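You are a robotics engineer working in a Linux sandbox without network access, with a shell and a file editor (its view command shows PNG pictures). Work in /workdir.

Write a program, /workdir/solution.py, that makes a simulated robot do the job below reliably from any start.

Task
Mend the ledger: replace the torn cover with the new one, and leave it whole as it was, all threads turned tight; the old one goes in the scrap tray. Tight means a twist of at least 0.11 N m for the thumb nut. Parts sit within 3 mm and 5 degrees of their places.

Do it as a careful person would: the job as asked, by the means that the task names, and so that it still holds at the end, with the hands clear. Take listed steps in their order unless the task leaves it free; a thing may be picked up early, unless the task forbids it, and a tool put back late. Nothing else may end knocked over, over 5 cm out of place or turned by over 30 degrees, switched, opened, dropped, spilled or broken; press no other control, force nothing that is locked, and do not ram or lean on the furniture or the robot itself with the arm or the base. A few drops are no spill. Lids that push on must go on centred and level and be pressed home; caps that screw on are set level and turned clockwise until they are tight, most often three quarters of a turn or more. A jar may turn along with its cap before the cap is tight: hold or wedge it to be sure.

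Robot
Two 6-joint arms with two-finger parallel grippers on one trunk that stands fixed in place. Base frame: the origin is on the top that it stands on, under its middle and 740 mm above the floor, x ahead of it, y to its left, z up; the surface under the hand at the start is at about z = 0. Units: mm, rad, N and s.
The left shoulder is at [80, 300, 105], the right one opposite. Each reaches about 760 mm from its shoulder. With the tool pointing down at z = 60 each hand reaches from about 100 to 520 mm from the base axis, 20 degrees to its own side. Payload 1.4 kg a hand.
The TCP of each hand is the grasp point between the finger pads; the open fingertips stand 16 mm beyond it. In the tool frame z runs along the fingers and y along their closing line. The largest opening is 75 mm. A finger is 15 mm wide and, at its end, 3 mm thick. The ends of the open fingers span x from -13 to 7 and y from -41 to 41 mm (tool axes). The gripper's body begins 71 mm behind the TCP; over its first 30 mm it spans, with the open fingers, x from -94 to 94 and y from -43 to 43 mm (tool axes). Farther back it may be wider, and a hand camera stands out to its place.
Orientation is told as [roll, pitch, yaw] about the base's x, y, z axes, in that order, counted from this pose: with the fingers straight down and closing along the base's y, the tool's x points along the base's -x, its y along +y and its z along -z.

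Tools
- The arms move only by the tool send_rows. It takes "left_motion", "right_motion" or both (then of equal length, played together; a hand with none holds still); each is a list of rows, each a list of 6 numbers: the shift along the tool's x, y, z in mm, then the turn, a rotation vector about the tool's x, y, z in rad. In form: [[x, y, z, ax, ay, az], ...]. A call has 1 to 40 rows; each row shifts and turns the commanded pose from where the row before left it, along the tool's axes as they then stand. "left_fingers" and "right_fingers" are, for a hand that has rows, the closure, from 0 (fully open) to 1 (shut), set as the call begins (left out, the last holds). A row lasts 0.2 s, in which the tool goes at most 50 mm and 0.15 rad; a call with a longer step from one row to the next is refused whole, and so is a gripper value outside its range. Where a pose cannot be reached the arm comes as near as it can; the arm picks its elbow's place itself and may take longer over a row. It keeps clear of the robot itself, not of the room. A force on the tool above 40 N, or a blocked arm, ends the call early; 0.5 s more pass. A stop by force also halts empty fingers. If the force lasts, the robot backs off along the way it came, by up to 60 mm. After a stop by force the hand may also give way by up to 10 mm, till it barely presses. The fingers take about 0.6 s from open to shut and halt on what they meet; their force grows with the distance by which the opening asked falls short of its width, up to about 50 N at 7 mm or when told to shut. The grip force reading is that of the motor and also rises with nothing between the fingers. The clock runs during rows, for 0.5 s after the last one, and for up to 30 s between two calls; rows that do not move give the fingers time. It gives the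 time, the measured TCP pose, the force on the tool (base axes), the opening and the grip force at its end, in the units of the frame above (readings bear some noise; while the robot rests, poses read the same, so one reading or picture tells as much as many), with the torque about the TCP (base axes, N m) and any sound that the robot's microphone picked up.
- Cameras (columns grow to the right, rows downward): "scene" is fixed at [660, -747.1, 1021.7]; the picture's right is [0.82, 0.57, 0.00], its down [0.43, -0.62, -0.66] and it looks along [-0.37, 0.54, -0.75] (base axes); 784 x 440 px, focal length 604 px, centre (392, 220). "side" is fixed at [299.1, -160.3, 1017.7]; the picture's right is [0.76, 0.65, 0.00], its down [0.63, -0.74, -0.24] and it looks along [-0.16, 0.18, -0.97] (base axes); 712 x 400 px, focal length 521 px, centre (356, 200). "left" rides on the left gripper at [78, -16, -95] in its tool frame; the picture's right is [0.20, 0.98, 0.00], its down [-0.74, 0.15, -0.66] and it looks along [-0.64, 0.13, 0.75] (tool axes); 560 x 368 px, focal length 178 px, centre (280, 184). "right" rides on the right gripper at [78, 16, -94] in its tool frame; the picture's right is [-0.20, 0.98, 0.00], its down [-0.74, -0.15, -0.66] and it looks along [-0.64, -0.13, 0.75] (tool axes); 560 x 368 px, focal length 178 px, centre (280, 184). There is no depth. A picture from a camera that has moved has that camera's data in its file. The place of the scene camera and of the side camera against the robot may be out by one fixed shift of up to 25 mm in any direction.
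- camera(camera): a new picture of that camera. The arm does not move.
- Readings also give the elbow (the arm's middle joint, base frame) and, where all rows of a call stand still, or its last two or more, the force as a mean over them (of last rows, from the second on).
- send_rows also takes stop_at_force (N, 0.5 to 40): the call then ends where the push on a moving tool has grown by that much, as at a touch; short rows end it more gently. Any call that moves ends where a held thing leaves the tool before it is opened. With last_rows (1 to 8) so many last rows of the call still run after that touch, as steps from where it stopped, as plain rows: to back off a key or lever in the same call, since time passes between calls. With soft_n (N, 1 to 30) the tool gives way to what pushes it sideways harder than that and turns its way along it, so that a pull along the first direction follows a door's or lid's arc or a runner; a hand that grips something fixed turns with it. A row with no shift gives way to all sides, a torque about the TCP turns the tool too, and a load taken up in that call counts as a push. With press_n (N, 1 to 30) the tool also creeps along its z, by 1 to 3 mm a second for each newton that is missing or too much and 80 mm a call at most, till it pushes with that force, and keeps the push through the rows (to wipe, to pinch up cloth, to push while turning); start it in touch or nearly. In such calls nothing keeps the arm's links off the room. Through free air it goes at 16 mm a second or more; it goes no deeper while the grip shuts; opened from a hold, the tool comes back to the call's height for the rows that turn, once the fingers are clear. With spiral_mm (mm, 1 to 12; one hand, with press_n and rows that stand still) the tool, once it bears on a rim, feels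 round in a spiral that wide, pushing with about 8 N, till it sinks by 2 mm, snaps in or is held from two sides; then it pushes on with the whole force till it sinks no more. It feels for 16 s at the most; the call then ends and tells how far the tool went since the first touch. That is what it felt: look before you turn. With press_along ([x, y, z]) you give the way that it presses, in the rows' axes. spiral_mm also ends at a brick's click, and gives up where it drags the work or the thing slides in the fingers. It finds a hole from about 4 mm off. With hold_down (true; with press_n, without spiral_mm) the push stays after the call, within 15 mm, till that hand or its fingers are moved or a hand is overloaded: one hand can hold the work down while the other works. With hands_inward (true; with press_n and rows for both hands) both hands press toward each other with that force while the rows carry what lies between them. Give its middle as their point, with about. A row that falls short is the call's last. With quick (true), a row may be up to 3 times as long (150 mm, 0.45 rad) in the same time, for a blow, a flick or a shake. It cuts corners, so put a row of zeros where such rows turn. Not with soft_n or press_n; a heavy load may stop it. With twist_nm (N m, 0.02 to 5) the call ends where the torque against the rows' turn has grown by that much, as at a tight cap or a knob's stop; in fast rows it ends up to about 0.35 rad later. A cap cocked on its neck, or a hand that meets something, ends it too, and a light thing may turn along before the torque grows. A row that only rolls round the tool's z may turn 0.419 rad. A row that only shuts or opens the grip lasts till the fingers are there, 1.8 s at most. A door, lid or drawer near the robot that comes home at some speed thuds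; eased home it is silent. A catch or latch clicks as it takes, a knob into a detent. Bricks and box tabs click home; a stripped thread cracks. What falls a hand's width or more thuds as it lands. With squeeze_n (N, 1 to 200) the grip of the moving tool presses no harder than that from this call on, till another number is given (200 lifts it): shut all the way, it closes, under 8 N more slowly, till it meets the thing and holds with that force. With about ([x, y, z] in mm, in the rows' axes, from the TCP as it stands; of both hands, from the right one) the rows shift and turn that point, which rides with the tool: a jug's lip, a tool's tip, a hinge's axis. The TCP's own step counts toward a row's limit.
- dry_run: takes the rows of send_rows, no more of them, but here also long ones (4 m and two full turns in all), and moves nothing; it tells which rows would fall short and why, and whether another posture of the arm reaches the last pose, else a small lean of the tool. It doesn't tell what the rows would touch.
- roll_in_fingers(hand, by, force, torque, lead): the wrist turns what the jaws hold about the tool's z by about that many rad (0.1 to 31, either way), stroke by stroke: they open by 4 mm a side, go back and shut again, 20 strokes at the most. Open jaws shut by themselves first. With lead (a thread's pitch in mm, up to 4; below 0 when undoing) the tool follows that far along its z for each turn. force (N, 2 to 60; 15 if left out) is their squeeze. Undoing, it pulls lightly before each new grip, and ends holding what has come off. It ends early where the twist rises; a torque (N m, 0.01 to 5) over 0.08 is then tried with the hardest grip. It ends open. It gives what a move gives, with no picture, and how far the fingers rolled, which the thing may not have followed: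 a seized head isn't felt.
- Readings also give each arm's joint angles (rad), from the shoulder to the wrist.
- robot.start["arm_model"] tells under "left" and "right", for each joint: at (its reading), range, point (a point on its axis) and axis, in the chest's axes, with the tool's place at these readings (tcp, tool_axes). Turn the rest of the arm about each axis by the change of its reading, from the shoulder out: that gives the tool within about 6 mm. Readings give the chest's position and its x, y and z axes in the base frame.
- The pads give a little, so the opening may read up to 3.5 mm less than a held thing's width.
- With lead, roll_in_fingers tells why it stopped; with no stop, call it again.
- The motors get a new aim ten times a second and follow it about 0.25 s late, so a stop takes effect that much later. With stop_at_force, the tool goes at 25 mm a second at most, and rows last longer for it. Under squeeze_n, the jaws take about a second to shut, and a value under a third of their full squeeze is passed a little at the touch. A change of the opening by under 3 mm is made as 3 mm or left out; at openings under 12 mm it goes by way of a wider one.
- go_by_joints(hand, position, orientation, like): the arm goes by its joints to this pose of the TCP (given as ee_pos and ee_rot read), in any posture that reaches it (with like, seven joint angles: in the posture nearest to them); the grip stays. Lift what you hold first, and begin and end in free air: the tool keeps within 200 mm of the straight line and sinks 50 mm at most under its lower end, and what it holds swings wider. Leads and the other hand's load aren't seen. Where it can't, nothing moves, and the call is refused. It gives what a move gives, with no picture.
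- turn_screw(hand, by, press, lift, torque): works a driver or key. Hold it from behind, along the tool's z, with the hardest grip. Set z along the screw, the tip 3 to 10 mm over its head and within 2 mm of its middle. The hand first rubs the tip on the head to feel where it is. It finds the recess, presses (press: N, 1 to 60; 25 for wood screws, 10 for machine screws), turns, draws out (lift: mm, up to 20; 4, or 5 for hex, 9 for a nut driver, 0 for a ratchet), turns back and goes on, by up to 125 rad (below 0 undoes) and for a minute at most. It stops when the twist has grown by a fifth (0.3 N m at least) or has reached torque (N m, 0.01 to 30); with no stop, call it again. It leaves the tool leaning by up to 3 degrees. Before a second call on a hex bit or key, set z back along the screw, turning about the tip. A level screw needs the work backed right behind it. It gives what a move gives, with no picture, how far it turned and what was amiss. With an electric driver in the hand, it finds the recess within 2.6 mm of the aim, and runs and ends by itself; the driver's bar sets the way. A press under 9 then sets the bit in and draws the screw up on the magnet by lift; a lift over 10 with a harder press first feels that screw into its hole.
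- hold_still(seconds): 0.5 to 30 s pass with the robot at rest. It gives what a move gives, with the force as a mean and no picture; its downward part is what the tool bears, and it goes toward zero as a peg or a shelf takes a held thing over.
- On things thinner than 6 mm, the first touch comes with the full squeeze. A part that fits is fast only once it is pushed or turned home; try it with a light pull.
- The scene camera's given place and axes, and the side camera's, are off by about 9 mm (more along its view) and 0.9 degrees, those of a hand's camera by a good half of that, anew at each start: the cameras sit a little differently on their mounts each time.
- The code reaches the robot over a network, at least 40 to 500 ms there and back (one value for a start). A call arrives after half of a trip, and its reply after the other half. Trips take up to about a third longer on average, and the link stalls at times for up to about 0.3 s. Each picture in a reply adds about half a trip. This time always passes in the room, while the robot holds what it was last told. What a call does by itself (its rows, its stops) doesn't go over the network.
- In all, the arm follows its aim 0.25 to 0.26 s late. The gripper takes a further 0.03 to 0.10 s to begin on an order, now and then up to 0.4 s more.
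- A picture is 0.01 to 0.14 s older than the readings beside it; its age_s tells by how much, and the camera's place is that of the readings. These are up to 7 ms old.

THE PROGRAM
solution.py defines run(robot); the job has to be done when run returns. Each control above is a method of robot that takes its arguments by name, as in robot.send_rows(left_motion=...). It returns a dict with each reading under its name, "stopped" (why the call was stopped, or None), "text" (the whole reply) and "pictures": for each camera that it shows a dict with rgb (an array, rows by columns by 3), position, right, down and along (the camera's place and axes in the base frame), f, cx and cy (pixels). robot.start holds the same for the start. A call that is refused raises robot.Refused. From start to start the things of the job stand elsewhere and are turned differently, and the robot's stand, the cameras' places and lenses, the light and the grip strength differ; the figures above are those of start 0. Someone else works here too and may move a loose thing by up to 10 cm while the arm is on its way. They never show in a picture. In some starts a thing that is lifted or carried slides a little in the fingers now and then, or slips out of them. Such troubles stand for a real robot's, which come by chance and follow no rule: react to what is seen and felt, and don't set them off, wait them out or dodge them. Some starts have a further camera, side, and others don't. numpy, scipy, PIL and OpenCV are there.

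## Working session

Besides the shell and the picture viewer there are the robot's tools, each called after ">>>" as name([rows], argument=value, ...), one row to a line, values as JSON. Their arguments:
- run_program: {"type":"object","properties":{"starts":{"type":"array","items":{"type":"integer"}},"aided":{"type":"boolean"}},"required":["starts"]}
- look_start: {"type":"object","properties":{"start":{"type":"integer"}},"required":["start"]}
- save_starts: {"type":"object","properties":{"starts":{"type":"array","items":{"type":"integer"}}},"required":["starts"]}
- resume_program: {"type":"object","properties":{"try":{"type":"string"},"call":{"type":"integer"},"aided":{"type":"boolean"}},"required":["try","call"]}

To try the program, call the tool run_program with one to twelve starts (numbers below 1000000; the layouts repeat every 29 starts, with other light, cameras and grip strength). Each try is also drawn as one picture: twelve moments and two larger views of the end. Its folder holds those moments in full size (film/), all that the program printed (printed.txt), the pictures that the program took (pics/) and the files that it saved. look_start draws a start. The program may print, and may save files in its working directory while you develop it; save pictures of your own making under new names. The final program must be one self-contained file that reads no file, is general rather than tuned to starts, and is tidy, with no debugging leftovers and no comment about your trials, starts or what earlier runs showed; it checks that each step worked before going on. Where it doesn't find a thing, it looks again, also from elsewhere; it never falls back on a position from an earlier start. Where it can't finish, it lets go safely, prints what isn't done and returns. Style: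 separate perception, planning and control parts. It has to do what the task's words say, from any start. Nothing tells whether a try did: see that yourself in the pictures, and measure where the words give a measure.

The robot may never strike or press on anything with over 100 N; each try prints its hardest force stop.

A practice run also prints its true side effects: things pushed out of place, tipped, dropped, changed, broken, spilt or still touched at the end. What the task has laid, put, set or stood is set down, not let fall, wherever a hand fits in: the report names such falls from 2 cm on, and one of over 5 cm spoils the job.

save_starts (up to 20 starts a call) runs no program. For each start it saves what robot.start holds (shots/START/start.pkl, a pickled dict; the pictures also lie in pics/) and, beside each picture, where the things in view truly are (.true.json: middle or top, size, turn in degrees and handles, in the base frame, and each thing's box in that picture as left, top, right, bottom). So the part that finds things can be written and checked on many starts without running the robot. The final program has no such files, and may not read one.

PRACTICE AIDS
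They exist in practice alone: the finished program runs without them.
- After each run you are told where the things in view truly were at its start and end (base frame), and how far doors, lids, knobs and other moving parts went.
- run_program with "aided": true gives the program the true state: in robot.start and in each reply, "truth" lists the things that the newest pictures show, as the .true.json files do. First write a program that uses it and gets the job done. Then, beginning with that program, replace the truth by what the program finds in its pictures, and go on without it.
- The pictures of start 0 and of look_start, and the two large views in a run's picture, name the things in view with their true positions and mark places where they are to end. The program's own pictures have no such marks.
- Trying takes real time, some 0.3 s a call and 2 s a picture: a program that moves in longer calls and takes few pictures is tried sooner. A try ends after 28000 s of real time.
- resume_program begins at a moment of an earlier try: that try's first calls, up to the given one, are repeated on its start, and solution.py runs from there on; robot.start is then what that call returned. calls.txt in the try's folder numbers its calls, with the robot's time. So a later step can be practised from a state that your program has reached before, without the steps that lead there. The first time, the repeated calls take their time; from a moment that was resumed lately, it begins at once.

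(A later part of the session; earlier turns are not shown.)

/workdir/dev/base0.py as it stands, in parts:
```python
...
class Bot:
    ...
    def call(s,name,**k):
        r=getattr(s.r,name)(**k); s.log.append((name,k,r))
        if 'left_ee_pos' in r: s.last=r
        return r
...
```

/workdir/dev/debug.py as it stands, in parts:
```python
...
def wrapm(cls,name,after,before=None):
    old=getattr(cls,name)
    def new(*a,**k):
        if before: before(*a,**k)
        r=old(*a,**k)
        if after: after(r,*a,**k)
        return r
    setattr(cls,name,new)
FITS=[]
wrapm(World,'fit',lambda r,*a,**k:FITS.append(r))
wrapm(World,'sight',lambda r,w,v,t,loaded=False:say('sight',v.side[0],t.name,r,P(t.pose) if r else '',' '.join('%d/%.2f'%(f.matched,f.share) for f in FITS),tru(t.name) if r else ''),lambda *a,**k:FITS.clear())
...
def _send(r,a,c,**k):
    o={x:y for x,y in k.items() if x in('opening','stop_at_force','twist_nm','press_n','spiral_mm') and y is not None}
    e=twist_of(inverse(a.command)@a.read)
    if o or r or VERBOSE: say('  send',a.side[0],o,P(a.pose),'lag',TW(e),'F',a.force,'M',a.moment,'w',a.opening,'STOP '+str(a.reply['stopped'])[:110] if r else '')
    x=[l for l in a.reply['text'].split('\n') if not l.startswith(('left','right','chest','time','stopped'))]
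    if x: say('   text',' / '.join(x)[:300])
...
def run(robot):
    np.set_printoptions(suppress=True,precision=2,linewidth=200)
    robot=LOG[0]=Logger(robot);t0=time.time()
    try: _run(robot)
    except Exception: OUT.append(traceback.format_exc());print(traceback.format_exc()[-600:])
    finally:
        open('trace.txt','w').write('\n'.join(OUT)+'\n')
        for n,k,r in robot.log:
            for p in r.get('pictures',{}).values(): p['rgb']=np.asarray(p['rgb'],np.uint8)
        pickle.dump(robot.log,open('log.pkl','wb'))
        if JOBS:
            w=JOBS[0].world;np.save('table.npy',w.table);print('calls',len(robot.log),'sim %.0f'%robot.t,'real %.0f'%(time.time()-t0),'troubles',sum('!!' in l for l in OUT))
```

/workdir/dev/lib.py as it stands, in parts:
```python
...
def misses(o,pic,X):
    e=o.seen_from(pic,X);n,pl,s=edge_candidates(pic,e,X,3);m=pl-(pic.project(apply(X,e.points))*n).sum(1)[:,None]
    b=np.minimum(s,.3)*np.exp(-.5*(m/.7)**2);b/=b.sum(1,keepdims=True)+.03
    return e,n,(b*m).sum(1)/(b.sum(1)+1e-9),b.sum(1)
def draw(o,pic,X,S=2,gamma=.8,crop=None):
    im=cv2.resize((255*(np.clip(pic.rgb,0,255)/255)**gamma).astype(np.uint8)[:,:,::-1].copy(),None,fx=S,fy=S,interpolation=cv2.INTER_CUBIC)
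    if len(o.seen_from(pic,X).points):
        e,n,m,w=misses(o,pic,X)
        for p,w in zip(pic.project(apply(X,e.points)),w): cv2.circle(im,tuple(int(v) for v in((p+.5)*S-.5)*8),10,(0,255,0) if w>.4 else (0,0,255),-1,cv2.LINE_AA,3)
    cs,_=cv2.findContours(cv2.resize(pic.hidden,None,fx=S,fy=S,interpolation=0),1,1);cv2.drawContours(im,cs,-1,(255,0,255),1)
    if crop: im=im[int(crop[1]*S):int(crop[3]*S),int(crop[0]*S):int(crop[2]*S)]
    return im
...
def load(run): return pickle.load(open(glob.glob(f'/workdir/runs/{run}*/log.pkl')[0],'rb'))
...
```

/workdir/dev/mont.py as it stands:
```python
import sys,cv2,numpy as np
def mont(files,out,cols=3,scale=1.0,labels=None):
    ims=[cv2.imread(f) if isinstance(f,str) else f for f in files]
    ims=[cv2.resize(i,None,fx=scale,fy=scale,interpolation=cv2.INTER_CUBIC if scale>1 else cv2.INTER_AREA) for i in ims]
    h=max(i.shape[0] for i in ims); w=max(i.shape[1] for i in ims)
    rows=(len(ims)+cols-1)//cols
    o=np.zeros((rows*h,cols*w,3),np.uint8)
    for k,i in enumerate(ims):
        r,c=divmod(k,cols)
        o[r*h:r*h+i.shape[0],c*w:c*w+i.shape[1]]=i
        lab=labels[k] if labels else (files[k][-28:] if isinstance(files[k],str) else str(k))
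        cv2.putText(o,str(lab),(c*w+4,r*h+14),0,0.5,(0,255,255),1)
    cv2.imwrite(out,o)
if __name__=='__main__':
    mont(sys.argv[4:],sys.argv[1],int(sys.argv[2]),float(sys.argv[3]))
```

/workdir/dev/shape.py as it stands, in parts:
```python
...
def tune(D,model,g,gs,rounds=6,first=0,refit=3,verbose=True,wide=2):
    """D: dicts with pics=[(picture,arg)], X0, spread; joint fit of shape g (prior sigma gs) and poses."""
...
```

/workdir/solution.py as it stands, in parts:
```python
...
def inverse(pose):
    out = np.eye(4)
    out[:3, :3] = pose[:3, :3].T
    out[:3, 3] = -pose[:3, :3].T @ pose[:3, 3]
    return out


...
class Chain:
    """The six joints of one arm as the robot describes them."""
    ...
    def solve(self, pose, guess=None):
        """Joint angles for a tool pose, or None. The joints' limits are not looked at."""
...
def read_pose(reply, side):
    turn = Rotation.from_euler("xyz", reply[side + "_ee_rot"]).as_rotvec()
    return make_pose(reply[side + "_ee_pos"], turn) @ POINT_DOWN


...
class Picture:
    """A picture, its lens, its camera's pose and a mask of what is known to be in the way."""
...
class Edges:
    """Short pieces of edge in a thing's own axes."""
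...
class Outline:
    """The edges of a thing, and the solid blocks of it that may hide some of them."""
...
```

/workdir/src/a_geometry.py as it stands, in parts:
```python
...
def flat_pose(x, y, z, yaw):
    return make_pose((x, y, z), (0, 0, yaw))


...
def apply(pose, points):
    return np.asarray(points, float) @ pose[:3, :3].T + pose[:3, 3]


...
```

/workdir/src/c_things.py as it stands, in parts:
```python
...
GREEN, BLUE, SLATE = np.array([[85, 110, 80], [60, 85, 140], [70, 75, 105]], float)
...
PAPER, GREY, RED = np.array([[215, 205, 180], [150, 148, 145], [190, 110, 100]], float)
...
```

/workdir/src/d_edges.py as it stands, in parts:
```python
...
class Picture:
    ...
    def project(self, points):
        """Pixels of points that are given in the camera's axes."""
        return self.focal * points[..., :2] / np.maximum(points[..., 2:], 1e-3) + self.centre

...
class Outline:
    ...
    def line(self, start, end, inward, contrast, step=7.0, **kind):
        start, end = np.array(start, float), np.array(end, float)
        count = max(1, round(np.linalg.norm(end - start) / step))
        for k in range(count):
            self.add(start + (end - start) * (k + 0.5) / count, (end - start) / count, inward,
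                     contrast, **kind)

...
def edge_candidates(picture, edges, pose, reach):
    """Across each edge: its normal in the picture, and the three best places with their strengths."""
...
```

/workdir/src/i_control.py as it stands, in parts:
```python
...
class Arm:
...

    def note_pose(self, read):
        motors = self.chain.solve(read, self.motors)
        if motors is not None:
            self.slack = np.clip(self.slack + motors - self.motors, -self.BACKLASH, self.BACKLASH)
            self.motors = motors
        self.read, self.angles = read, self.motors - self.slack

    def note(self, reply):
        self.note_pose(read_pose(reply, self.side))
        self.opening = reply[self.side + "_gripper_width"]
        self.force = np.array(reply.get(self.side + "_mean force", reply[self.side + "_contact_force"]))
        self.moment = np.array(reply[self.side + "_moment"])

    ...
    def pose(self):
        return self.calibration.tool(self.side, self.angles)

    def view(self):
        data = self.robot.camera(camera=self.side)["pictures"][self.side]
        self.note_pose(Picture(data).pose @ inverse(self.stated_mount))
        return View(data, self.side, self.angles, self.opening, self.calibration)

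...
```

>>> run_program(starts=[4], aided=true)

```text
start 4: the program ran to its end; ended at 492 s after 127 calls; force stops 0; side effects: none; picture: runs/011_start4/film.png
truly, at the start (base frame, mm): post-bound ledger middle [303.0, 22.0, 23.0], turned 96.0 degrees; new cover middle [288.0, -268.0, 6.0], turned -21.0 degrees; thumb nut middle [365.0, 99.0, 46.0], turned 96.0 degrees; thumb nut middle [226.0, 83.0, 46.0], turned 96.0 degrees; torn cover middle [303.0, 22.0, 33.0], turned 96.0 degrees; scrap top [255.0, 245.0, 4.0], turned 90.0 degrees; scrap tray middle [255.0, 245.0, 14.0], turned 90.0 degrees; pocket volume middle [255.0, -484.0, 62.0], turned 90.0 degrees; pocket volume middle [255.0, -538.0, 62.0], turned 90.0 degrees; sorting stand middle [255.0, -565.0, 19.0], turned 90.0 degrees; pocket volume middle [255.0, -592.0, 62.0], turned -90.0 degrees; pocket volume middle [255.0, -646.0, 62.0], turned 90.0 degrees
truly, at the end (base frame, mm): post-bound ledger middle [303.0, 22.0, 23.0], turned 97.0 degrees; new cover middle [288.0, -268.0, 6.0], turned -21.0 degrees; thumb nut middle [364.0, 99.0, 46.0], turned 97.0 degrees; thumb nut middle [116.0, 75.0, 7.0], turned -70.0 degrees; torn cover middle [303.0, 22.0, 33.0], turned 97.0 degrees; scrap top [255.0, 245.0, 4.0], turned 90.0 degrees; pocket volume middle [255.0, -484.0, 62.0], turned 90.0 degrees; pocket volume middle [255.0, -538.0, 62.0], turned 90.0 degrees; scrap tray middle [255.0, 245.0, 14.0], turned 90.0 degrees; pocket volume middle [255.0, -592.0, 62.0], turned -90.0 degrees; sorting stand middle [255.0, -565.0, 19.0], turned 90.0 degrees; pocket volume middle [255.0, -646.0, 62.0], turned 90.0 degrees
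.py", line 1677, in new
    r=old(*a,**k)
  File "solution.py", line 1509, in take_nut_off
    is_fast = arm.follow([shift(z=12) @ down_pose(grip_for()[:3, 3], high)], stride=2, stop_at_force=4.5)
  File "solution.py", line 1261, in follow
    return self.send([self.command_for(pose) for pose in poses], **options)
           ~~~~~~~~~^^^^^^^^^^^^^^^^^^^^^^^^^^^^^^^^^^^^^^^^^^^^^^^^^^^^^^^
  File "solution.py", line 1677, in new
    r=old(*a,**k)
  File "solution.py", line 1247, in send
    raise Slipped(f"it slipped from the {self.side} hand")
<run_path>.Slipped: it slipped from the left hand

calls 128 sim 492 real 269 troubles 1
```

```bash
cd /workdir; cut -c1-190 runs/011_start4/trace.txt | head -150; wc -l src/*
```

```text
  0 == mend t=0
  0 == survey t=0
  2 sight l torn cover False  72/0.67 43/0.46 
  2 sight l new cover False   
  4 sight l torn cover False   
  4 sight l new cover False   
  6 sight l torn cover False  52/0.48 29/0.35 
  6 sight l new cover False   
  8 sight l torn cover False  48/0.45 31/0.30 
  8 sight l new cover False   
 10 sight l torn cover True (295.3 30.5 27.0 y98.8 t0.0) 147/0.84 102/0.50 <303 22 27 y96 t0>
 10 sight l new cover False   
 12 sight l torn cover False  89/0.61 90/0.62 76/0.63 38/0.47 41/0.35 
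 12 sight l new cover False   
 14 sight l torn cover True (291.9 29.2 27.0 y97.1 t0.0) 99/0.96 <303 22 27 y96 t0>
 14 sight l new cover True (280.4 -256.7 0.0 y-20.3 t0.0) 98/0.79 114/0.83 <288 -268 0 y-21 t0>
 17 sight r torn cover False  32/0.71 28/0.29 27/0.25 36/0.26 21/0.21 
 17 sight r new cover True (282.7 -260.4 0.0 y-20.5 t0.0) 254/0.99 <288 -268 0 y-21 t0>
 19 sight r torn cover False  0/0.00 
 19 sight r new cover True (287.5 -261.9 0.0 y-19.9 t0.0) 197/1.00 <288 -268 0 y-21 t0>
 21 sight r torn cover False  15/0.45 
 21 sight r new cover True (285.7 -261.0 0.0 y-20.1 t0.0) 193/0.99 <288 -268 0 y-21 t0>
 23 sight r torn cover True (296.0 26.5 27.0 y97.6 t0.0) 69/0.84 68/0.84 79/0.61 <303 22 27 y96 t0>
 23 sight r new cover True (286.7 -262.7 0.0 y-20.1 t0.0) 231/1.00 <288 -268 0 y-21 t0>
 25 sight r torn cover True (297.2 27.0 27.0 y97.3 t0.0) 113/0.84 113/0.84 80/0.55 29/0.25 44/0.28 <303 22 27 y96 t0>
 25 sight r new cover True (286.8 -263.4 0.0 y-20.0 t0.0) 47/1.00 <288 -268 0 y-21 t0>
 27 sight r torn cover True (298.9 25.4 27.0 y96.8 t0.0) 102/0.95 <303 22 27 y96 t0>
 27 sight r new cover True (286.9 -264.1 0.0 y-20.4 t0.0) 181/1.00 <288 -268 0 y-21 t0>
 29 sight r torn cover True (297.5 27.2 27.0 y97.0 t0.0) 134/0.91 <303 22 27 y96 t0>
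 29 sight r new cover True (285.6 -263.3 0.0 y-20.3 t0.0) 239/1.00 <288 -268 0 y-21 t0>
 30 sight l scrap tray True (215.3 246.8 0.0 y90.8 t0.0) 59/1.00 59/1.00 55/0.63 55/0.63 <255 245 0 y90 t0>
 30 sight l scrap tray True (234.3 249.2 0.0 y90.6 t0.0) 60/1.00 <255 245 0 y90 t0>
 30 sight l scrap tray True (228.6 248.7 0.0 y90.3 t0.0) 83/0.97 <255 245 0 y90 t0>
 30 sight l scrap tray True (246.0 248.0 0.0 y90.5 t0.0) 72/1.00 <255 245 0 y90 t0>
 30 sight l scrap tray False  28/0.64 28/0.64 28/0.64 
 30 sight l scrap tray True (246.6 248.2 0.0 y91.0 t0.0) 66/1.00 <255 245 0 y90 t0>
 30 sight l scrap tray True (246.0 248.2 0.0 y90.8 t0.0) 78/1.00 <255 245 0 y90 t0>
 30 == take_nut_off t=56 0
 30 == post_arm t=56 torn cover 0
 30 == practise t=56 left torn cover
 32 sight l torn cover True (296.9 26.4 27.0 y97.1 t0.0) 157/0.81 157/0.81 101/0.43 45/0.33 60/0.54 <303 22 27 y96 t0>
 34 sight l torn cover True (297.0 26.7 27.0 y97.2 t0.0) 151/0.79 151/0.79 56/0.31 <303 22 27 y96 t0>
 36 sight l torn cover True (297.0 26.4 27.0 y97.0 t0.0) 152/0.82 152/0.82 90/0.45 36/0.18 20/0.14 <303 22 27 y96 t0>
 38 sight l torn cover True (297.5 26.6 27.0 y97.1 t0.0) 167/0.89 <303 22 27 y96 t0>
 40 sight l torn cover True (297.8 26.7 27.0 y97.2 t0.0) 173/0.92 <303 22 27 y96 t0>
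 40 == close_in t=79 left torn cover 40
 41   send l {'opening': 40} (220.6 87.7 80.8 y-166.8 t0.8) lag [0.7 0.3 0.9 | 0.5 -0.1 -0.8] F [ 1.19 -1.27  0.79] M [0.02 0.03 0.  ] w 40.0 
 42 sight l torn cover True (297.1 26.2 27.0 y97.0 t0.0) 129/0.95 <303 22 27 y96 t0>
 44   settled [-0.5 -0.5 -0.1 | 0.1 -0.0 -0.1]
 45 sight l torn cover True (297.3 26.5 27.0 y97.1 t0.0) 123/0.98 <303 22 27 y96 t0>
 49   settled [0.3 -0.6 0.6 | 0.1 -0.1 0.0]
 50   send l {'opening': 0} (218.0 87.2 56.7 y61.0 t0.3) lag [-0.4 0.7 0.1 | 0.1 -0.3 0.4] F [ 0.9 -0.9  0.6] M [ 0.   -0.1  -0.05] w 22.8 
 51   send l {'opening': 40} (219.1 86.2 57.3 y-167.7 t0.3) lag [-0.8 0.9 -0.1 | 0.2 -0.0 0.0] F [1.5 0.  0.3] M [-0.01  0.   -0.02] w 39.8 
 52   send l {'opening': 0} (218.4 87.0 57.8 y60.6 t0.8) lag [-0.4 0.4 0.1 | -0.4 -0.7 0.9] F [0.8 0.2 0.6] M [-0.13 -0.2   0.  ] w 22.8 
 53   send l {'opening': 40} (218.2 87.3 56.8 y-167.0 t0.3) lag [-1.5 -0.3 0.8 | 0.2 -0.0 -0.6] F [-0.9  1.7 -1. ] M [0.06 0.01 0.04] w 39.8 
 54   send l {'opening': 0} (218.1 87.1 57.6 y60.8 t0.4) lag [-0.4 0.7 0.9 | -0.3 -0.3 0.6] F [ 2.4 -1.5  0.3] M [0.09 0.12 0.  ] w 23.1 
 55   send l {'opening': 40} (219.8 86.8 58.1 y-167.3 t0.4) lag [0.0 0.5 0.4 | 0.3 -0.0 -0.3] F [-0.1 -0.9  0.6] M [0.   0.01 0.04] w 40.0 
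 56 sight l torn cover True (297.5 27.2 27.0 y97.4 t0.0) 122/0.97 <303 22 27 y96 t0>
 56 nut on post (219.6 87.2 41.5 y97.4 t0.1) exp 40.9 <365 99 39 y96 t0> <226 83 41 y42 t0>
 57   send l {'opening': 0} (217.8 86.5 59.1 y60.8 t0.4) lag [0.6 0.4 -0.2 | -0.3 -0.1 0.6] F [ 0.   0.7 -1.1] M [-0.14 -0.15 -0.03] w 22.9 
 58   send l {'opening': 40} (218.7 86.6 58.8 y-167.2 t0.3) lag [-1.2 0.8 0.2 | 0.2 -0.1 -0.5] F [-0.3 -0.5 -0.2] M [0.01 0.04 0.03] w 39.8 
 59   send l {'opening': 0} (218.6 87.1 59.9 y60.8 t0.5) lag [-0.3 0.0 -0.1 | -0.4 -0.1 0.6] F [ 0.9 -0.8 -0.1] M [-0.09 -0.11 -0.08] w 22.9 
 60   send l {'opening': 40} (219.2 86.9 59.5 y-167.4 t0.2) lag [-0.5 0.7 -0.0 | 0.1 0.0 -0.2] F [ 1.5 -0.7  0. ] M [0.   0.05 0.  ] w 39.9 
 61   send l {'opening': 0} (218.0 86.1 60.6 y60.8 t0.3) lag [1.2 0.1 -0.3 | -0.3 0.0 0.6] F [-0.9 -0.3 -0.5] M [ 0.   -0.09 -0.04] w 23.1 
 62   send l {'opening': 40} (219.1 87.7 60.7 y-167.3 t0.1) lag [-0.5 -0.1 -0.6 | 0.0 -0.0 -0.3] F [ 0.5 -0.5 -0.4] M [ 0.01 -0.03  0.  ] w 40.0 
 63 sight l torn cover True (297.4 26.6 27.0 y97.3 t0.0) 113/0.89 <303 22 27 y97 t0>
 63 nut on post (219.4 86.6 43.2 y97.3 t0.1) exp 42.8 <365 99 39 y97 t0> <225 83 43 y7 t0>
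 64   send l {'opening': 0} (217.9 86.4 61.7 y60.5 t0.7) lag [0.2 0.5 -0.6 | -0.6 -0.3 0.9] F [-0.5  0.   0.2] M [-0.06 -0.22 -0.05] w 22.8 
 65   send l {'opening': 40} (219.3 86.9 60.5 y-167.3 t0.3) lag [-0.3 0.1 0.2 | 0.2 -0.1 -0.3] F [ 0.7  0.2 -0.4] M [-0.01  0.01  0.05] w 39.8 
 66   send l {'opening': 0} (218.5 86.5 61.6 y60.9 t0.8) lag [-0.2 0.1 0.2 | -0.7 -0.2 0.5] F [-0.6  0.6  0.5] M [-0.06 -0.17 -0.02] w 22.9 
 67   send l {'opening': 40} (219.8 87.9 62.2 y-167.2 t0.4) lag [0.5 -0.6 -0.9 | 0.2 -0.2 -0.5] F [-0.9  0.2  0.5] M [ 0.01 -0.02 -0.04] w 39.9 
 68   send l {'opening': 0} (218.1 86.0 62.8 y60.7 t0.4) lag [0.6 0.2 -0.6 | -0.3 0.3 0.7] F [-0.1  0.3  0.3] M [-0.09 -0.18  0.  ] w 23.1 
 69   send l {'opening': 40} (220.0 87.3 62.6 y-167.1 t0.4) lag [0.7 -0.2 -0.4 | 0.3 -0.1 -0.6] F [ 0.6 -0.7  0.1] M [0.   0.01 0.04] w 40.0 
 70 sight l torn cover True (297.5 26.8 27.0 y97.3 t0.0) 114/0.88 <303 22 27 y97 t0>
 70 nut on post (219.6 87.0 44.9 y97.3 t0.1) exp 44.7 <365 99 39 y97 t0> <225 83 45 y-29 t0>
 71   send l {'opening': 0} (218.6 86.0 63.7 y61.1 t0.7) lag [0.8 -0.2 -0.8 | -0.6 0.2 0.3] F [ 1.4 -2.   0.4] M [ 0.02  0.   -0.03] w 22.9 
 72   send l {'opening': 40} (220.3 86.3 63.7 y-167.5 t0.3) lag [0.6 1.3 -1.1 | 0.1 -0.1 -0.2] F [ 1.  -0.9  0.7] M [-0.01  0.04  0.03] w 39.9 
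 73   send l {'opening': 0} (218.2 86.0 63.9 y61.0 t0.6) lag [0.8 0.1 -0.7 | -0.6 0.0 0.4] F [ 1.7 -1.  -0.5] M [ 0.   -0.03 -0.01] w 22.9 
 74   send l {'stop_at_force': 4.5} (217.1 87.3 72.5 y61.2 t0.8) lag [0.2 1.7 1.8 | -0.8 0.1 0.1] F [ 0.   0.2 -0.9] M [-0.02  0.03  0.01] w 22.9 
 75 held thumb nut None <364 99 39 y97 t0> <225 84 54 y69 t1>
 75 == carry t=265 left thumb nut
 77 held thumb nut None <364 99 39 y97 t0> <224 84 57 y69 t0>
 80 held thumb nut None <364 99 39 y97 t0> <116 78 9 y-70 t0>
 80 == set_down t=279 left thumb nut 42
 82   settled [-0.2 0.1 0.1 | -0.0 0.0 -0.1]
 83   send l {'stop_at_force': 4.0} (110.3 79.2 19.4 y-77.2 t0.2) lag [-0.4 0.4 0.0 | 0.0 -0.2 -0.0] F [ 0.3 -0.6  1.1] M [ 0.05  0.   -0.02] w 22.9 STOP stopped in row 5 (left hand): the fo
 84   send l {'opening': 42} (109.8 80.8 18.8 y-77.2 t0.0) lag [1.3 -0.0 0.4 | 0.0 -0.1 -0.0] F [ 0.63 -1.09  0.04] M [ 0.   -0.01 -0.01] w 41.9 
 86 sight l thumb nut True (110.1 78.2 0.0 y-77.2 t0.0) 24/1.00 <364 99 39 y97 t0> <116 75 0 y-70 t0>
 86 == take_nut_off t=286 1
 86 == post_arm t=286 torn cover 1
 86 == practise t=286 left torn cover
 86 == close_in t=286 left torn cover 40
 88   send l {'opening': 40} (242.3 13.2 80.9 y64.8 t0.1) lag [-148.1 14.2 0.6 | -0.5 -0.3 147.1] F [ 0.1 -0.6  0.4] M [ 0.04  0.   -0.03] w 38.9 
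 88   recentre [-148.1 14.2 0.6 | -0.5 -0.3 147.1]
 89 sight l torn cover True (296.7 27.2 27.0 y97.5 t0.0) 118/0.87 <303 22 27 y97 t0>
 90   recentre [-145.4 16.0 -22.2 | -0.7 -0.6 146.7]
 96   settled [-100.8 12.4 -27.9 | -7.7 -4.0 136.0]
 97 sight l torn cover True (296.1 26.9 27.0 y97.5 t0.0) 166/0.90 <303 22 27 y97 t0>
102   settled [-97.9 14.2 -23.9 | -7.2 -3.3 136.0]
103   send l {'opening': 0} (287.9 48.6 86.6 y77.2 t5.2) lag [66.6 62.2 -29.5 | -5.0 3.0 4.1] F [-2.   1.4 -1.2] M [ 0.    0.01 -0.01] w 0.0 
104   send l {'opening': 40} (290.5 50.7 84.2 y-151.1 t5.0) lag [-89.2 8.9 -25.8 | 1.6 -5.5 3.3] F [ 0.6 -0.6  0.9] M [0.03 0.01 0.01] w 40.0 
105   send l {'opening': 0} (289.0 50.0 84.9 y77.3 t5.1) lag [65.0 61.3 -27.5 | -5.0 2.8 4.0] F [ 2.7 -0.9  1.2] M [ 0.04  0.01 -0.06] w 0.0 
106   send l {'opening': 40} (290.3 50.6 84.7 y-151.2 t5.1) lag [-89.4 8.9 -25.7 | 1.3 -5.6 3.4] F [ 0.2 -0.1  0.7] M [ 0.02  0.05 -0.01] w 40.0 
107   send l {'opening': 0} (288.8 49.6 84.2 y77.2 t5.2) lag [65.4 61.6 -26.1 | -5.1 2.7 4.1] F [ 2.5 -1.8  0.8] M [ 0.02  0.01 -0.04] w 0.0 
108   send l {'opening': 40} (289.7 49.5 84.4 y-151.1 t5.1) lag [-90.6 9.4 -24.7 | 1.7 -5.6 3.3] F [ 1.2 -0.5  0.4] M [ 0.01 -0.01  0.03] w 40.0 
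109 sight l torn cover True (297.2 26.6 27.0 y97.3 t0.0) 150/0.94 <303 22 27 y97 t0>
109 nut on post (357.8 104.1 39.8 y97.3 t0.0) exp 40.9 <364 99 39 y97 t0> <116 75 0 y-70 t0>
110   send l {'opening': 0} (289.7 49.9 84.8 y77.2 t5.2) lag [64.8 62.0 -26.0 | -5.2 2.6 4.1] F [ 0.6 -1.2  0.6] M [ 0.01  0.02 -0.01] w 0.0 
111   send l {'opening': 40} (289.5 49.6 85.8 y-151.2 t5.0) lag [-91.6 8.1 -25.5 | 1.5 -5.5 3.4] F [ 0.8 -1.4  1.4] M [-0.02  0.   -0.01] w 40.0 
112   send l {'opening': 0} (289.9 49.9 86.4 y77.1 t5.2) lag [64.7 61.8 -27.1 | -5.1 2.8 4.2] F [-1.9 -0.3  0.2] M [-0.01 -0.05 -0.01] w 0.0 
113   send l {'opening': 40} (289.3 49.0 86.6 y-151.3 t5.0) lag [-92.1 8.5 -25.6 | 1.5 -5.6 3.5] F [ 0.2 -1.3 -0.4] M [0.06 0.01 0.08] w 40.0 
114   send l {'opening': 0} (290.2 49.1 87.3 y77.3 t5.1) lag [65.5 61.4 -27.3 | -5.0 2.7 4.0] F [-1.   1.7 -0.8] M [-0.02 -0.02 -0.04] w 0.0 
115   send l {'opening': 40} (289.6 49.3 88.3 y-151.3 t5.0) lag [-91.7 8.5 -26.8 | 1.5 -5.6 3.5] F [ 0.4 -1.6 -0.5] M [-0.02  0.01 -0.01] w 40.0 
116 sight l torn cover True (296.9 26.4 27.0 y97.2 t0.0) 144/0.89 <303 22 27 y97 t0>
116 nut on post (357.7 103.7 40.0 y97.2 t0.0) exp 42.8 <364 99 39 y97 t0> <116 75 0 y-70 t0>
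117   send l {'opening': 0} (289.1 49.3 86.7 y77.4 t5.1) lag [65.1 62.5 -26.1 | -5.1 2.6 3.9] F [ 1.8 -1.   0.8] M [0.01 0.03 0.02] w 0.0 
118   send l {'opening': 40} (288.9 48.5 88.1 y-151.1 t4.9) lag [-92.5 8.6 -25.9 | 1.4 -5.5 3.3] F [ 1.  -0.5  0.3] M [0.   0.01 0.01] w 40.0 
119   send l {'opening': 0} (288.1 49.7 87.2 y77.1 t5.2) lag [64.8 63.5 -26.0 | -5.2 2.6 4.2] F [-0.9  2.1 -0.6] M [-0.03 -0.05 -0.05] w 0.0 
120   send l {'opening': 40} (288.6 49.2 88.4 y-151.2 t4.9) lag [-92.4 7.9 -25.7 | 1.3 -5.6 3.4] F [ 0.5 -1.9  0.1] M [ 0.02 -0.01  0.01] w 40.0 
121   send l {'opening': 0} (287.4 48.8 87.5 y77.0 t5.2) lag [65.8 64.2 -25.6 | -5.2 2.6 4.3] F [ 1.4 -0.3  0.7] M [ 0.02 -0.02 -0.02] w 0.0 
122   send l {'opening': 40} (288.1 48.3 88.7 y-151.1 t4.9) lag [-93.3 8.3 -25.2 | 1.4 -5.5 3.3] F [ 1.6 -1.3  0.7] M [0.03 0.   0.01] w 40.0 
123 sight l torn cover True (296.8 26.5 27.0 y97.2 t0.0) 151/0.94 <303 22 27 y97 t0>
123 nut on post (357.7 103.8 40.9 y97.2 t0.0) exp 44.7 <364 99 39 y97 t0> <116 75 0 y-70 t0>
124   send l {'opening': 0} (287.0 48.7 89.6 y77.0 t5.2) lag [66.1 64.4 -27.1 | -5.3 2.6 4.2] F [-0.2  0.9 -0.4] M [-0.01 -0.02  0.02] w 0.0 
125   send l {'opening': 40} (287.6 49.0 89.5 y-151.1 t4.9) lag [-93.3 7.5 -25.5 | 1.4 -5.6 3.3] F [ 0.3 -1.6  0.5] M [ 0.05 -0.01  0.02] w 40.0 
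126   send l {'opening': 0} (287.7 47.8 89.7 y76.7 t5.3) lag [66.9 63.6 -26.9 | -5.3 2.8 4.6] F [ 1.3 -0.4 -0.3] M [-0.04  0.01 -0.02] w 0.0 
127 !! trouble it slipped from the left hand
Traceback (most recent call last):
  File "solution.py", line 1708, in run
    try: _run(robot)
         ~~~~^^^^^^^
  File "solution.py", line 1657, in run
    Job(robot).mend()
    ~~~~~~~~~~~~~~~^^
  File "solution.py", line 1677, in new
    r=old(*a,**k)
  File "solution.py", line 1647, in mend
    self.take_nut_off(post)
    ~~~~~~~~~~~~~~~~~^^^^^^
  File "solution.py", line 1677, in new
    r=old(*a,**k)
  File "solution.py", line 1509, in take_nut_off
    is_fast = arm.follow([shift(z=12) @ down_pose(grip_for()[:3, 3], high)], stride=2, stop_at_force=4.5)
  File "solution.py", line 1261, in follow
    return self.send([self.command_for(pose) for pose in poses], **options)
           ~~~~~~~~~^^^^^^^^^^^^^^^^^^^^^^^^^^^^^^^^^^^^^^^^^^^^^^^^^^^^^^^
  File "solution.py", line 1677, in new
    r=old(*a,**k)
  File "solution.py", line 1247, in send
    raise Slipped(f"it slipped from the {self.side} hand")
```

```bash
cd /workdir; python3 - <<'EOF'
s=open('src/i_control.py').read()
s=s.replace('''    def note_pose(self, read):
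        motors = self.chain.solve(read, self.motors)''','''    def note_pose(self, read, guess):
        motors = self.chain.solve(read, guess)''')
s=s.replace('''        self.note_pose(read_pose(reply, self.side))''','''        self.note_pose(read_pose(reply, self.side), np.array(reply[self.side + "_joint angles"])[Chain.JOINTS])''')
s=s.replace("inverse(self.stated_mount))\n","inverse(self.stated_mount), self.motors)\n")
open('src/i_control.py','w').write(s)
s=open('dev/debug.py').read()
s=s.replace("wrapm(World,'fit',lambda r,*a,**k:FITS.append(r))","""ALL=[]
_fo=fit_outline
def fit_outline(o,p,g,sp,st=0):
    f=_fo(o,p,g,sp,st);FITS.append(f)
    ALL.append(dict(call=getattr(p,'call',-1),edges=dict(vars(o.edges)),blocks=o.blocks,guess=g,spread=sp,stage=st,pose=f.pose,matched=f.matched,share=f.share,hidden=np.packbits(p.hidden),cam=p.pose.copy()));return f
wrapm(Arm,'view',lambda v,a:setattr(v,'call',len(LOG[0].log)-1))""")
s=s.replace("pickle.dump(robot.log,open('log.pkl','wb'))","pickle.dump(robot.log,open('log.pkl','wb'));pickle.dump(ALL,open('fits.pkl','wb'))")
s=s.replace("'STOP '+str(a.reply['stopped'])[:110] if r else ''","'STOP '+str(a.reply['stopped'])[11:75] if r else ''").replace("print(traceback.format_exc()[-600:])","print(traceback.format_exc()[-200:])").replace("OUT.append(traceback.format_exc())","OUT.append(''.join(l+'\\n' for l in traceback.format_exc().split('\\n') if 'File' in l and 'in new' not in l or l[:1] not in ' '))")
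open('dev/debug.py','w').write(s)
EOF
cat > dev/replay.py <<'EOF'
"""Runs the present sources against the replies of a logged run (only valid while the calls agree)."""
import sys,pickle,glob,os
run,upto=sys.argv[1],int(sys.argv[2]);L=pickle.load(open(glob.glob(f'/workdir/runs/{run}*/log.pkl')[0],'rb'))
os.makedirs('/workdir/dev/rp',exist_ok=True);os.chdir('/workdir/dev/rp')
class End(BaseException): pass
class R:
    start=L[0][2];Refused=KeyError;i=0
    def __getattr__(s,n):
        def f(**k):
            s.i+=1
            if s.i>upto or s.i>=len(L) or L[s.i][0]!=n: raise End()
            return L[s.i][2]
        return f
exec(compile(''.join(open(f).read() for f in sorted(glob.glob('/workdir/src/*.py'))+['/workdir/dev/debug.py']),'solution.py','exec'))
try: run(R())
except End: pass
EOF
cat > dev/show.py <<'EOF'
"""show.py DIR call[:k] ... draws the fits made on those calls (best, or k-th)."""
from lib import *
def fits_of(d):
    d=glob.glob(f'/workdir/runs/{d}*')[0] if d!='rp' else '/workdir/dev/rp'
    return pickle.load(open(d+'/log.pkl','rb')),pickle.load(open(d+'/fits.pkl','rb'))
def rebuild(L,f):
    p=Picture(list(L[f['call']][2]['pictures'].values())[0]);p.hidden=np.unpackbits(f['hidden']).reshape(p.hidden.shape);p.pose=f['cam']
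    o=Outline();o.pieces=[0]*len(f['edges']['points']);o.blocks=f['blocks'];o.__dict__['edges']=Edges(**f['edges']);return o,p
if __name__=='__main__':
    L,F=fits_of(sys.argv[1]);ims=[];lab=[];zoom=float(os.environ.get('Z',1)) if (os:=__import__('os')) else 1
    for a in sys.argv[2:]:
        c,*k=a.split(':');fs=[f for f in F if f['call']==int(c)]
        if not fs: im=np.asarray(list(L[int(c)][2]['pictures'].values())[0]['rgb'])[:,:,::-1].copy();ims.append(im[:250] if im.shape[1]==560 else cv2.resize(im,(445,250)));lab.append(a);continue
        f=fs[int(k[0])] if k else max(fs,key=lambda f:f['matched']*f['share']);o,p=rebuild(L,f)
        crop=(0,0,560,250) if zoom==1 else (280-280/zoom,max(0,120-125/zoom),280+280/zoom,max(0,120-125/zoom)+250/zoom)
        ims.append(draw(o,p,f['pose'],zoom*1.0,.9,crop));lab.append(f"{a} {f['matched']}/{f['share']:.2f}")
    mont(ims,'/workdir/view/m.png',3 if len(ims)>4 else 2,1,lab)
EOF
cd dev; python3 replay.py 011 80; python3 show.py rp 2 4 6 8 12 32 34 75 80
```

```text
calls 81 sim 279 real 5 troubles 0
```

View /workdir/view/m.png

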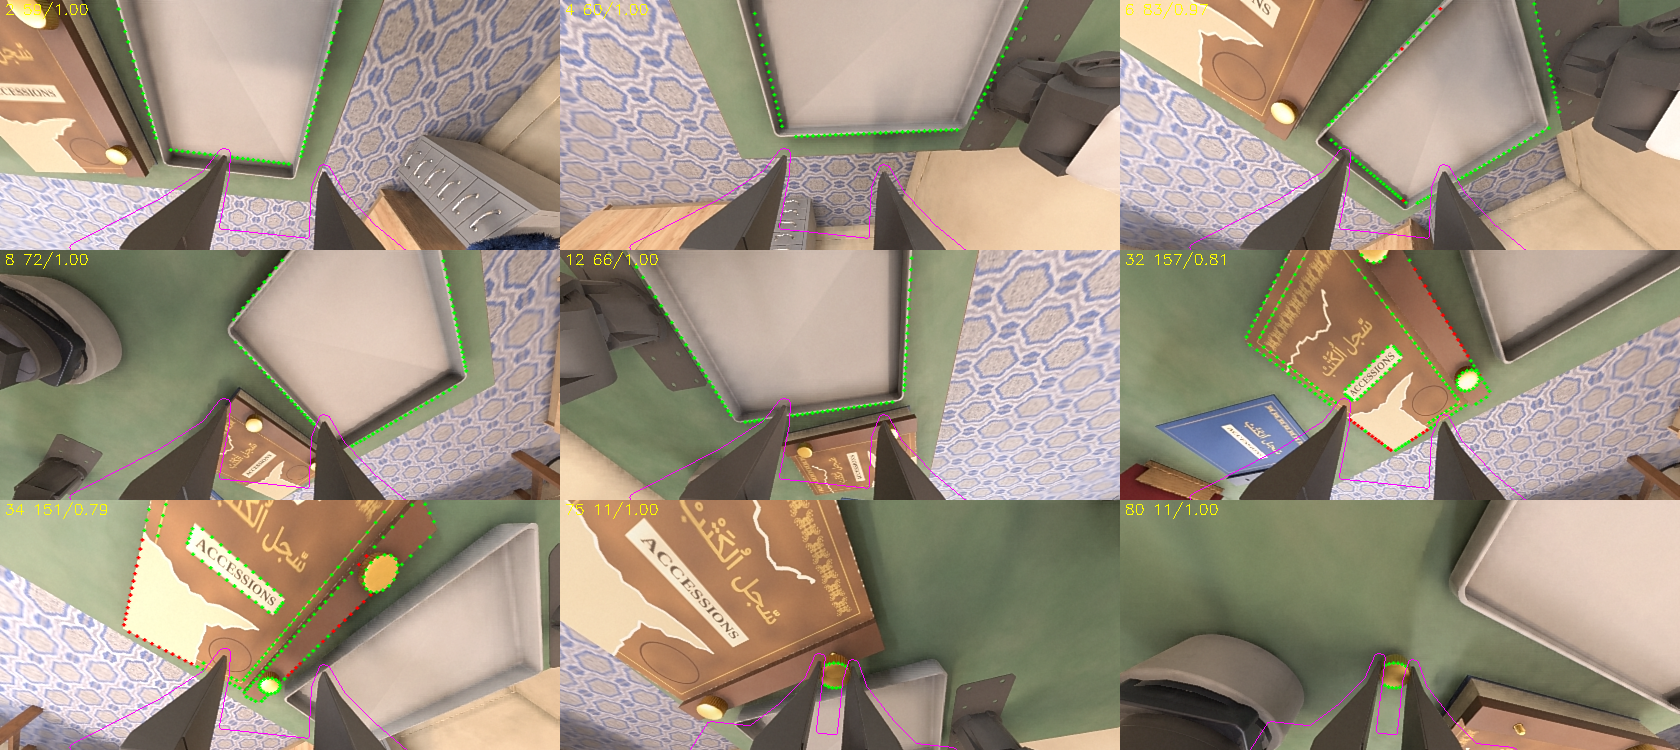

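```bash
cd /workdir/dev; cat > t11.py <<'EOF'
from show import *
from shape import tune
L,F=fits_of('rp')
def tray(g):
    x,y,z,ri,fi,fz=g;o=Outline()
    for way in (1,-1):
        for (d,h,c,far) in((0,z,GREY-GREEN,0),(ri,z,-GREY,1),(fi,fz,GREY,1)):
            o.line(((x-d)*way,14-y,h),((x-d)*way,y-14,h),(-way,0,0),c,step=10,facing=(-way,0,-.05) if far else (0,0,1))
            o.line((14-x,(y-d)*way,h),(x-14,(y-d)*way,h),(0,-way,0),c,step=10,facing=(0,-way,-.05) if far else (0,0,1))
    return o
T=flat_pose(246.3,248.2,0,np.radians(90.8));D=[]
for c in(2,4,6,8,12,14,32,34,36,38,40,42,80):
    f=[f for f in F if f['call']==c][-1];o,p=rebuild(L,f);D.append(dict(pics=[(p,())],X0=inverse(p.pose)@T,spread=[2,2,1,.005,.005,.01]))
g,s=tune(D,tray,np.array([102.5,132.5,28,3,4,4]),np.array([1,1,.3,2,3,1]),first=1);print(g,s,[round(float(d['q']),2) for d in D])
ims=[draw(tray(g),d['pics'][0][0],d['X'],1.4,1.3,(0,0,560,200)) for d in D[:6]]
for c,crop in((32,(270,0,410,140)),(34,(200,60,440,210))):
    f=max([f for f in F if f['call']==c],key=lambda f:f['matched']);o,p=rebuild(L,f);ims.append(draw(o,p,f['pose'],3,1.2,(crop[0],crop[1],crop[0]+260,crop[1]+93)))
    e,n,m,w=misses(o,p,f['pose']);k=(np.abs(e.points[:,0]-82.5)<.1);n,pl,s=edge_candidates(p,e,f['pose'],3);print((pl[:,0]-(p.project(apply(f['pose'],e.points))*n).sum(1))[k][::3],s[k,0][::3])
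mont(ims,'/workdir/view/m.png',2)
EOF
python3 t11.py
```

```text
0 rms 0.831 share 0.99 0.92 12
1 rms 0.808 share 0.99 0.92 12
2 rms 0.562 share 0.91 0.71 12
3 rms 0.515 share 0.93 0.71 12
4 rms 0.51 share 0.93 0.71 12
5 rms 0.507 share 0.94 0.71 12Traceback (most recent call last):
  File "/workdir/dev/t11.py", line 14, in <module>
    g,s=tune(D,tray,np.array([102.5,132.5,28,3,4,4]),np.array([1,1,.3,2,3,1]),first=1);print(g,s,[round(float(d['q']),2) for d in D])
                                                                                                              ~^^^^^
KeyError: 'q'
```

View /workdir/view/m.png

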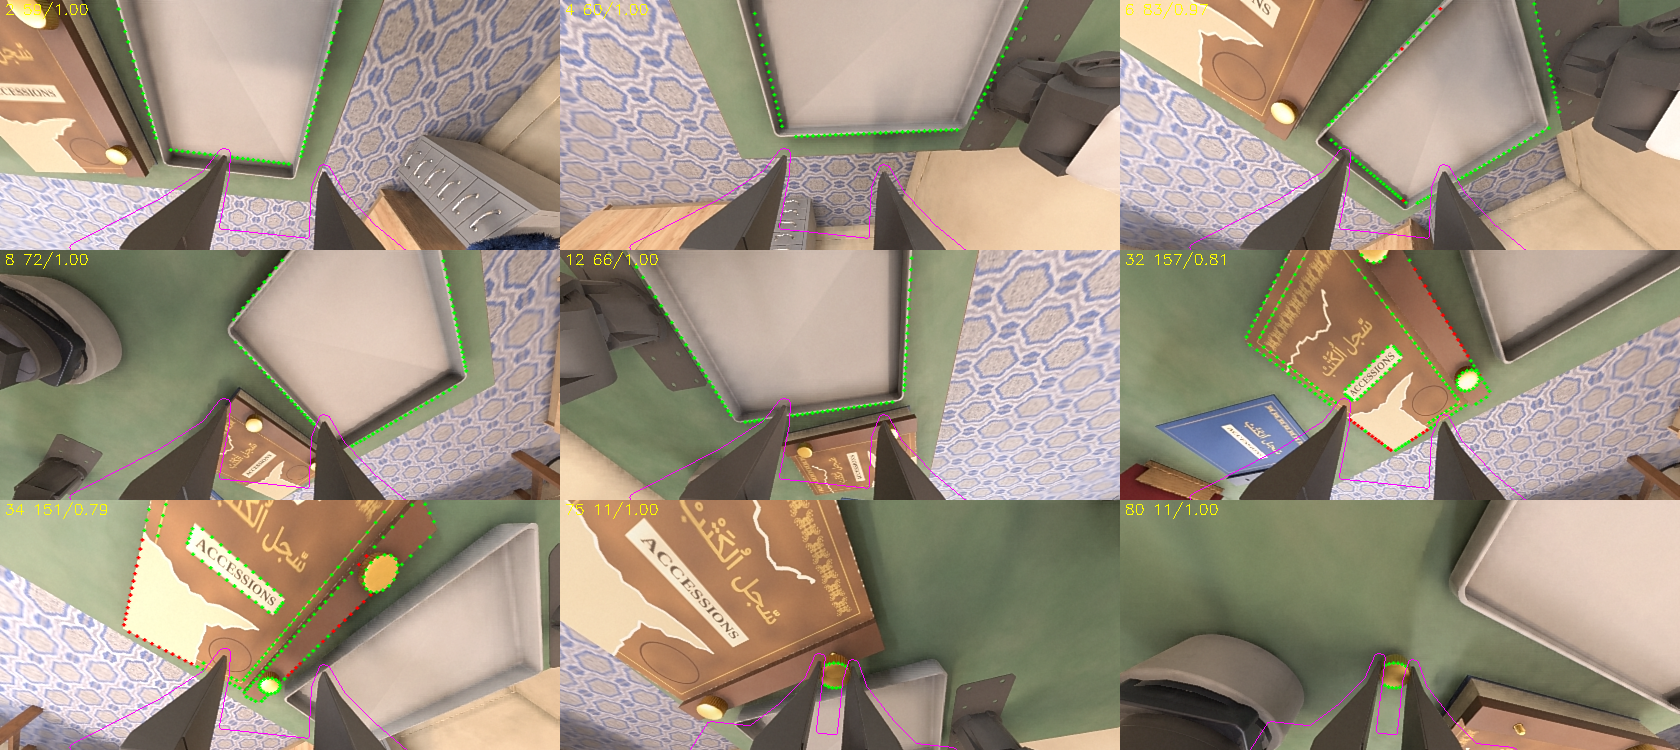

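```bash
cd /workdir/dev; sed -i "s/float(d\['q'\])/float(d.get('q',0))/" t11.py; python3 t11.py | tail -4
```

```text
5 rms 0.507 share 0.94 0.71 12
[102.27 132.02  27.52   2.89   5.66   7.09] [0.19 0.24 0.27 0.03 0.08 0.32] [0.97, 0.96, 0.92, 0.96, 0.99, 1.0, 0.71, 0.79, 0.94, 1.0, 0.0, 1.0, 1.0]
[ 0.43  0.04  0.58 -1.52 -1.63 -1.64 -1.54 -1.25] [0.15 0.12 0.31 0.08 0.08 0.09 0.11 0.07]
[ 0.51  1.16 -1.54  1.6   1.81 -1.5  -1.72 -0.85 -0.22] [0.26 0.1  0.05 0.07 0.07 0.07 0.1  0.1  0.12]
```

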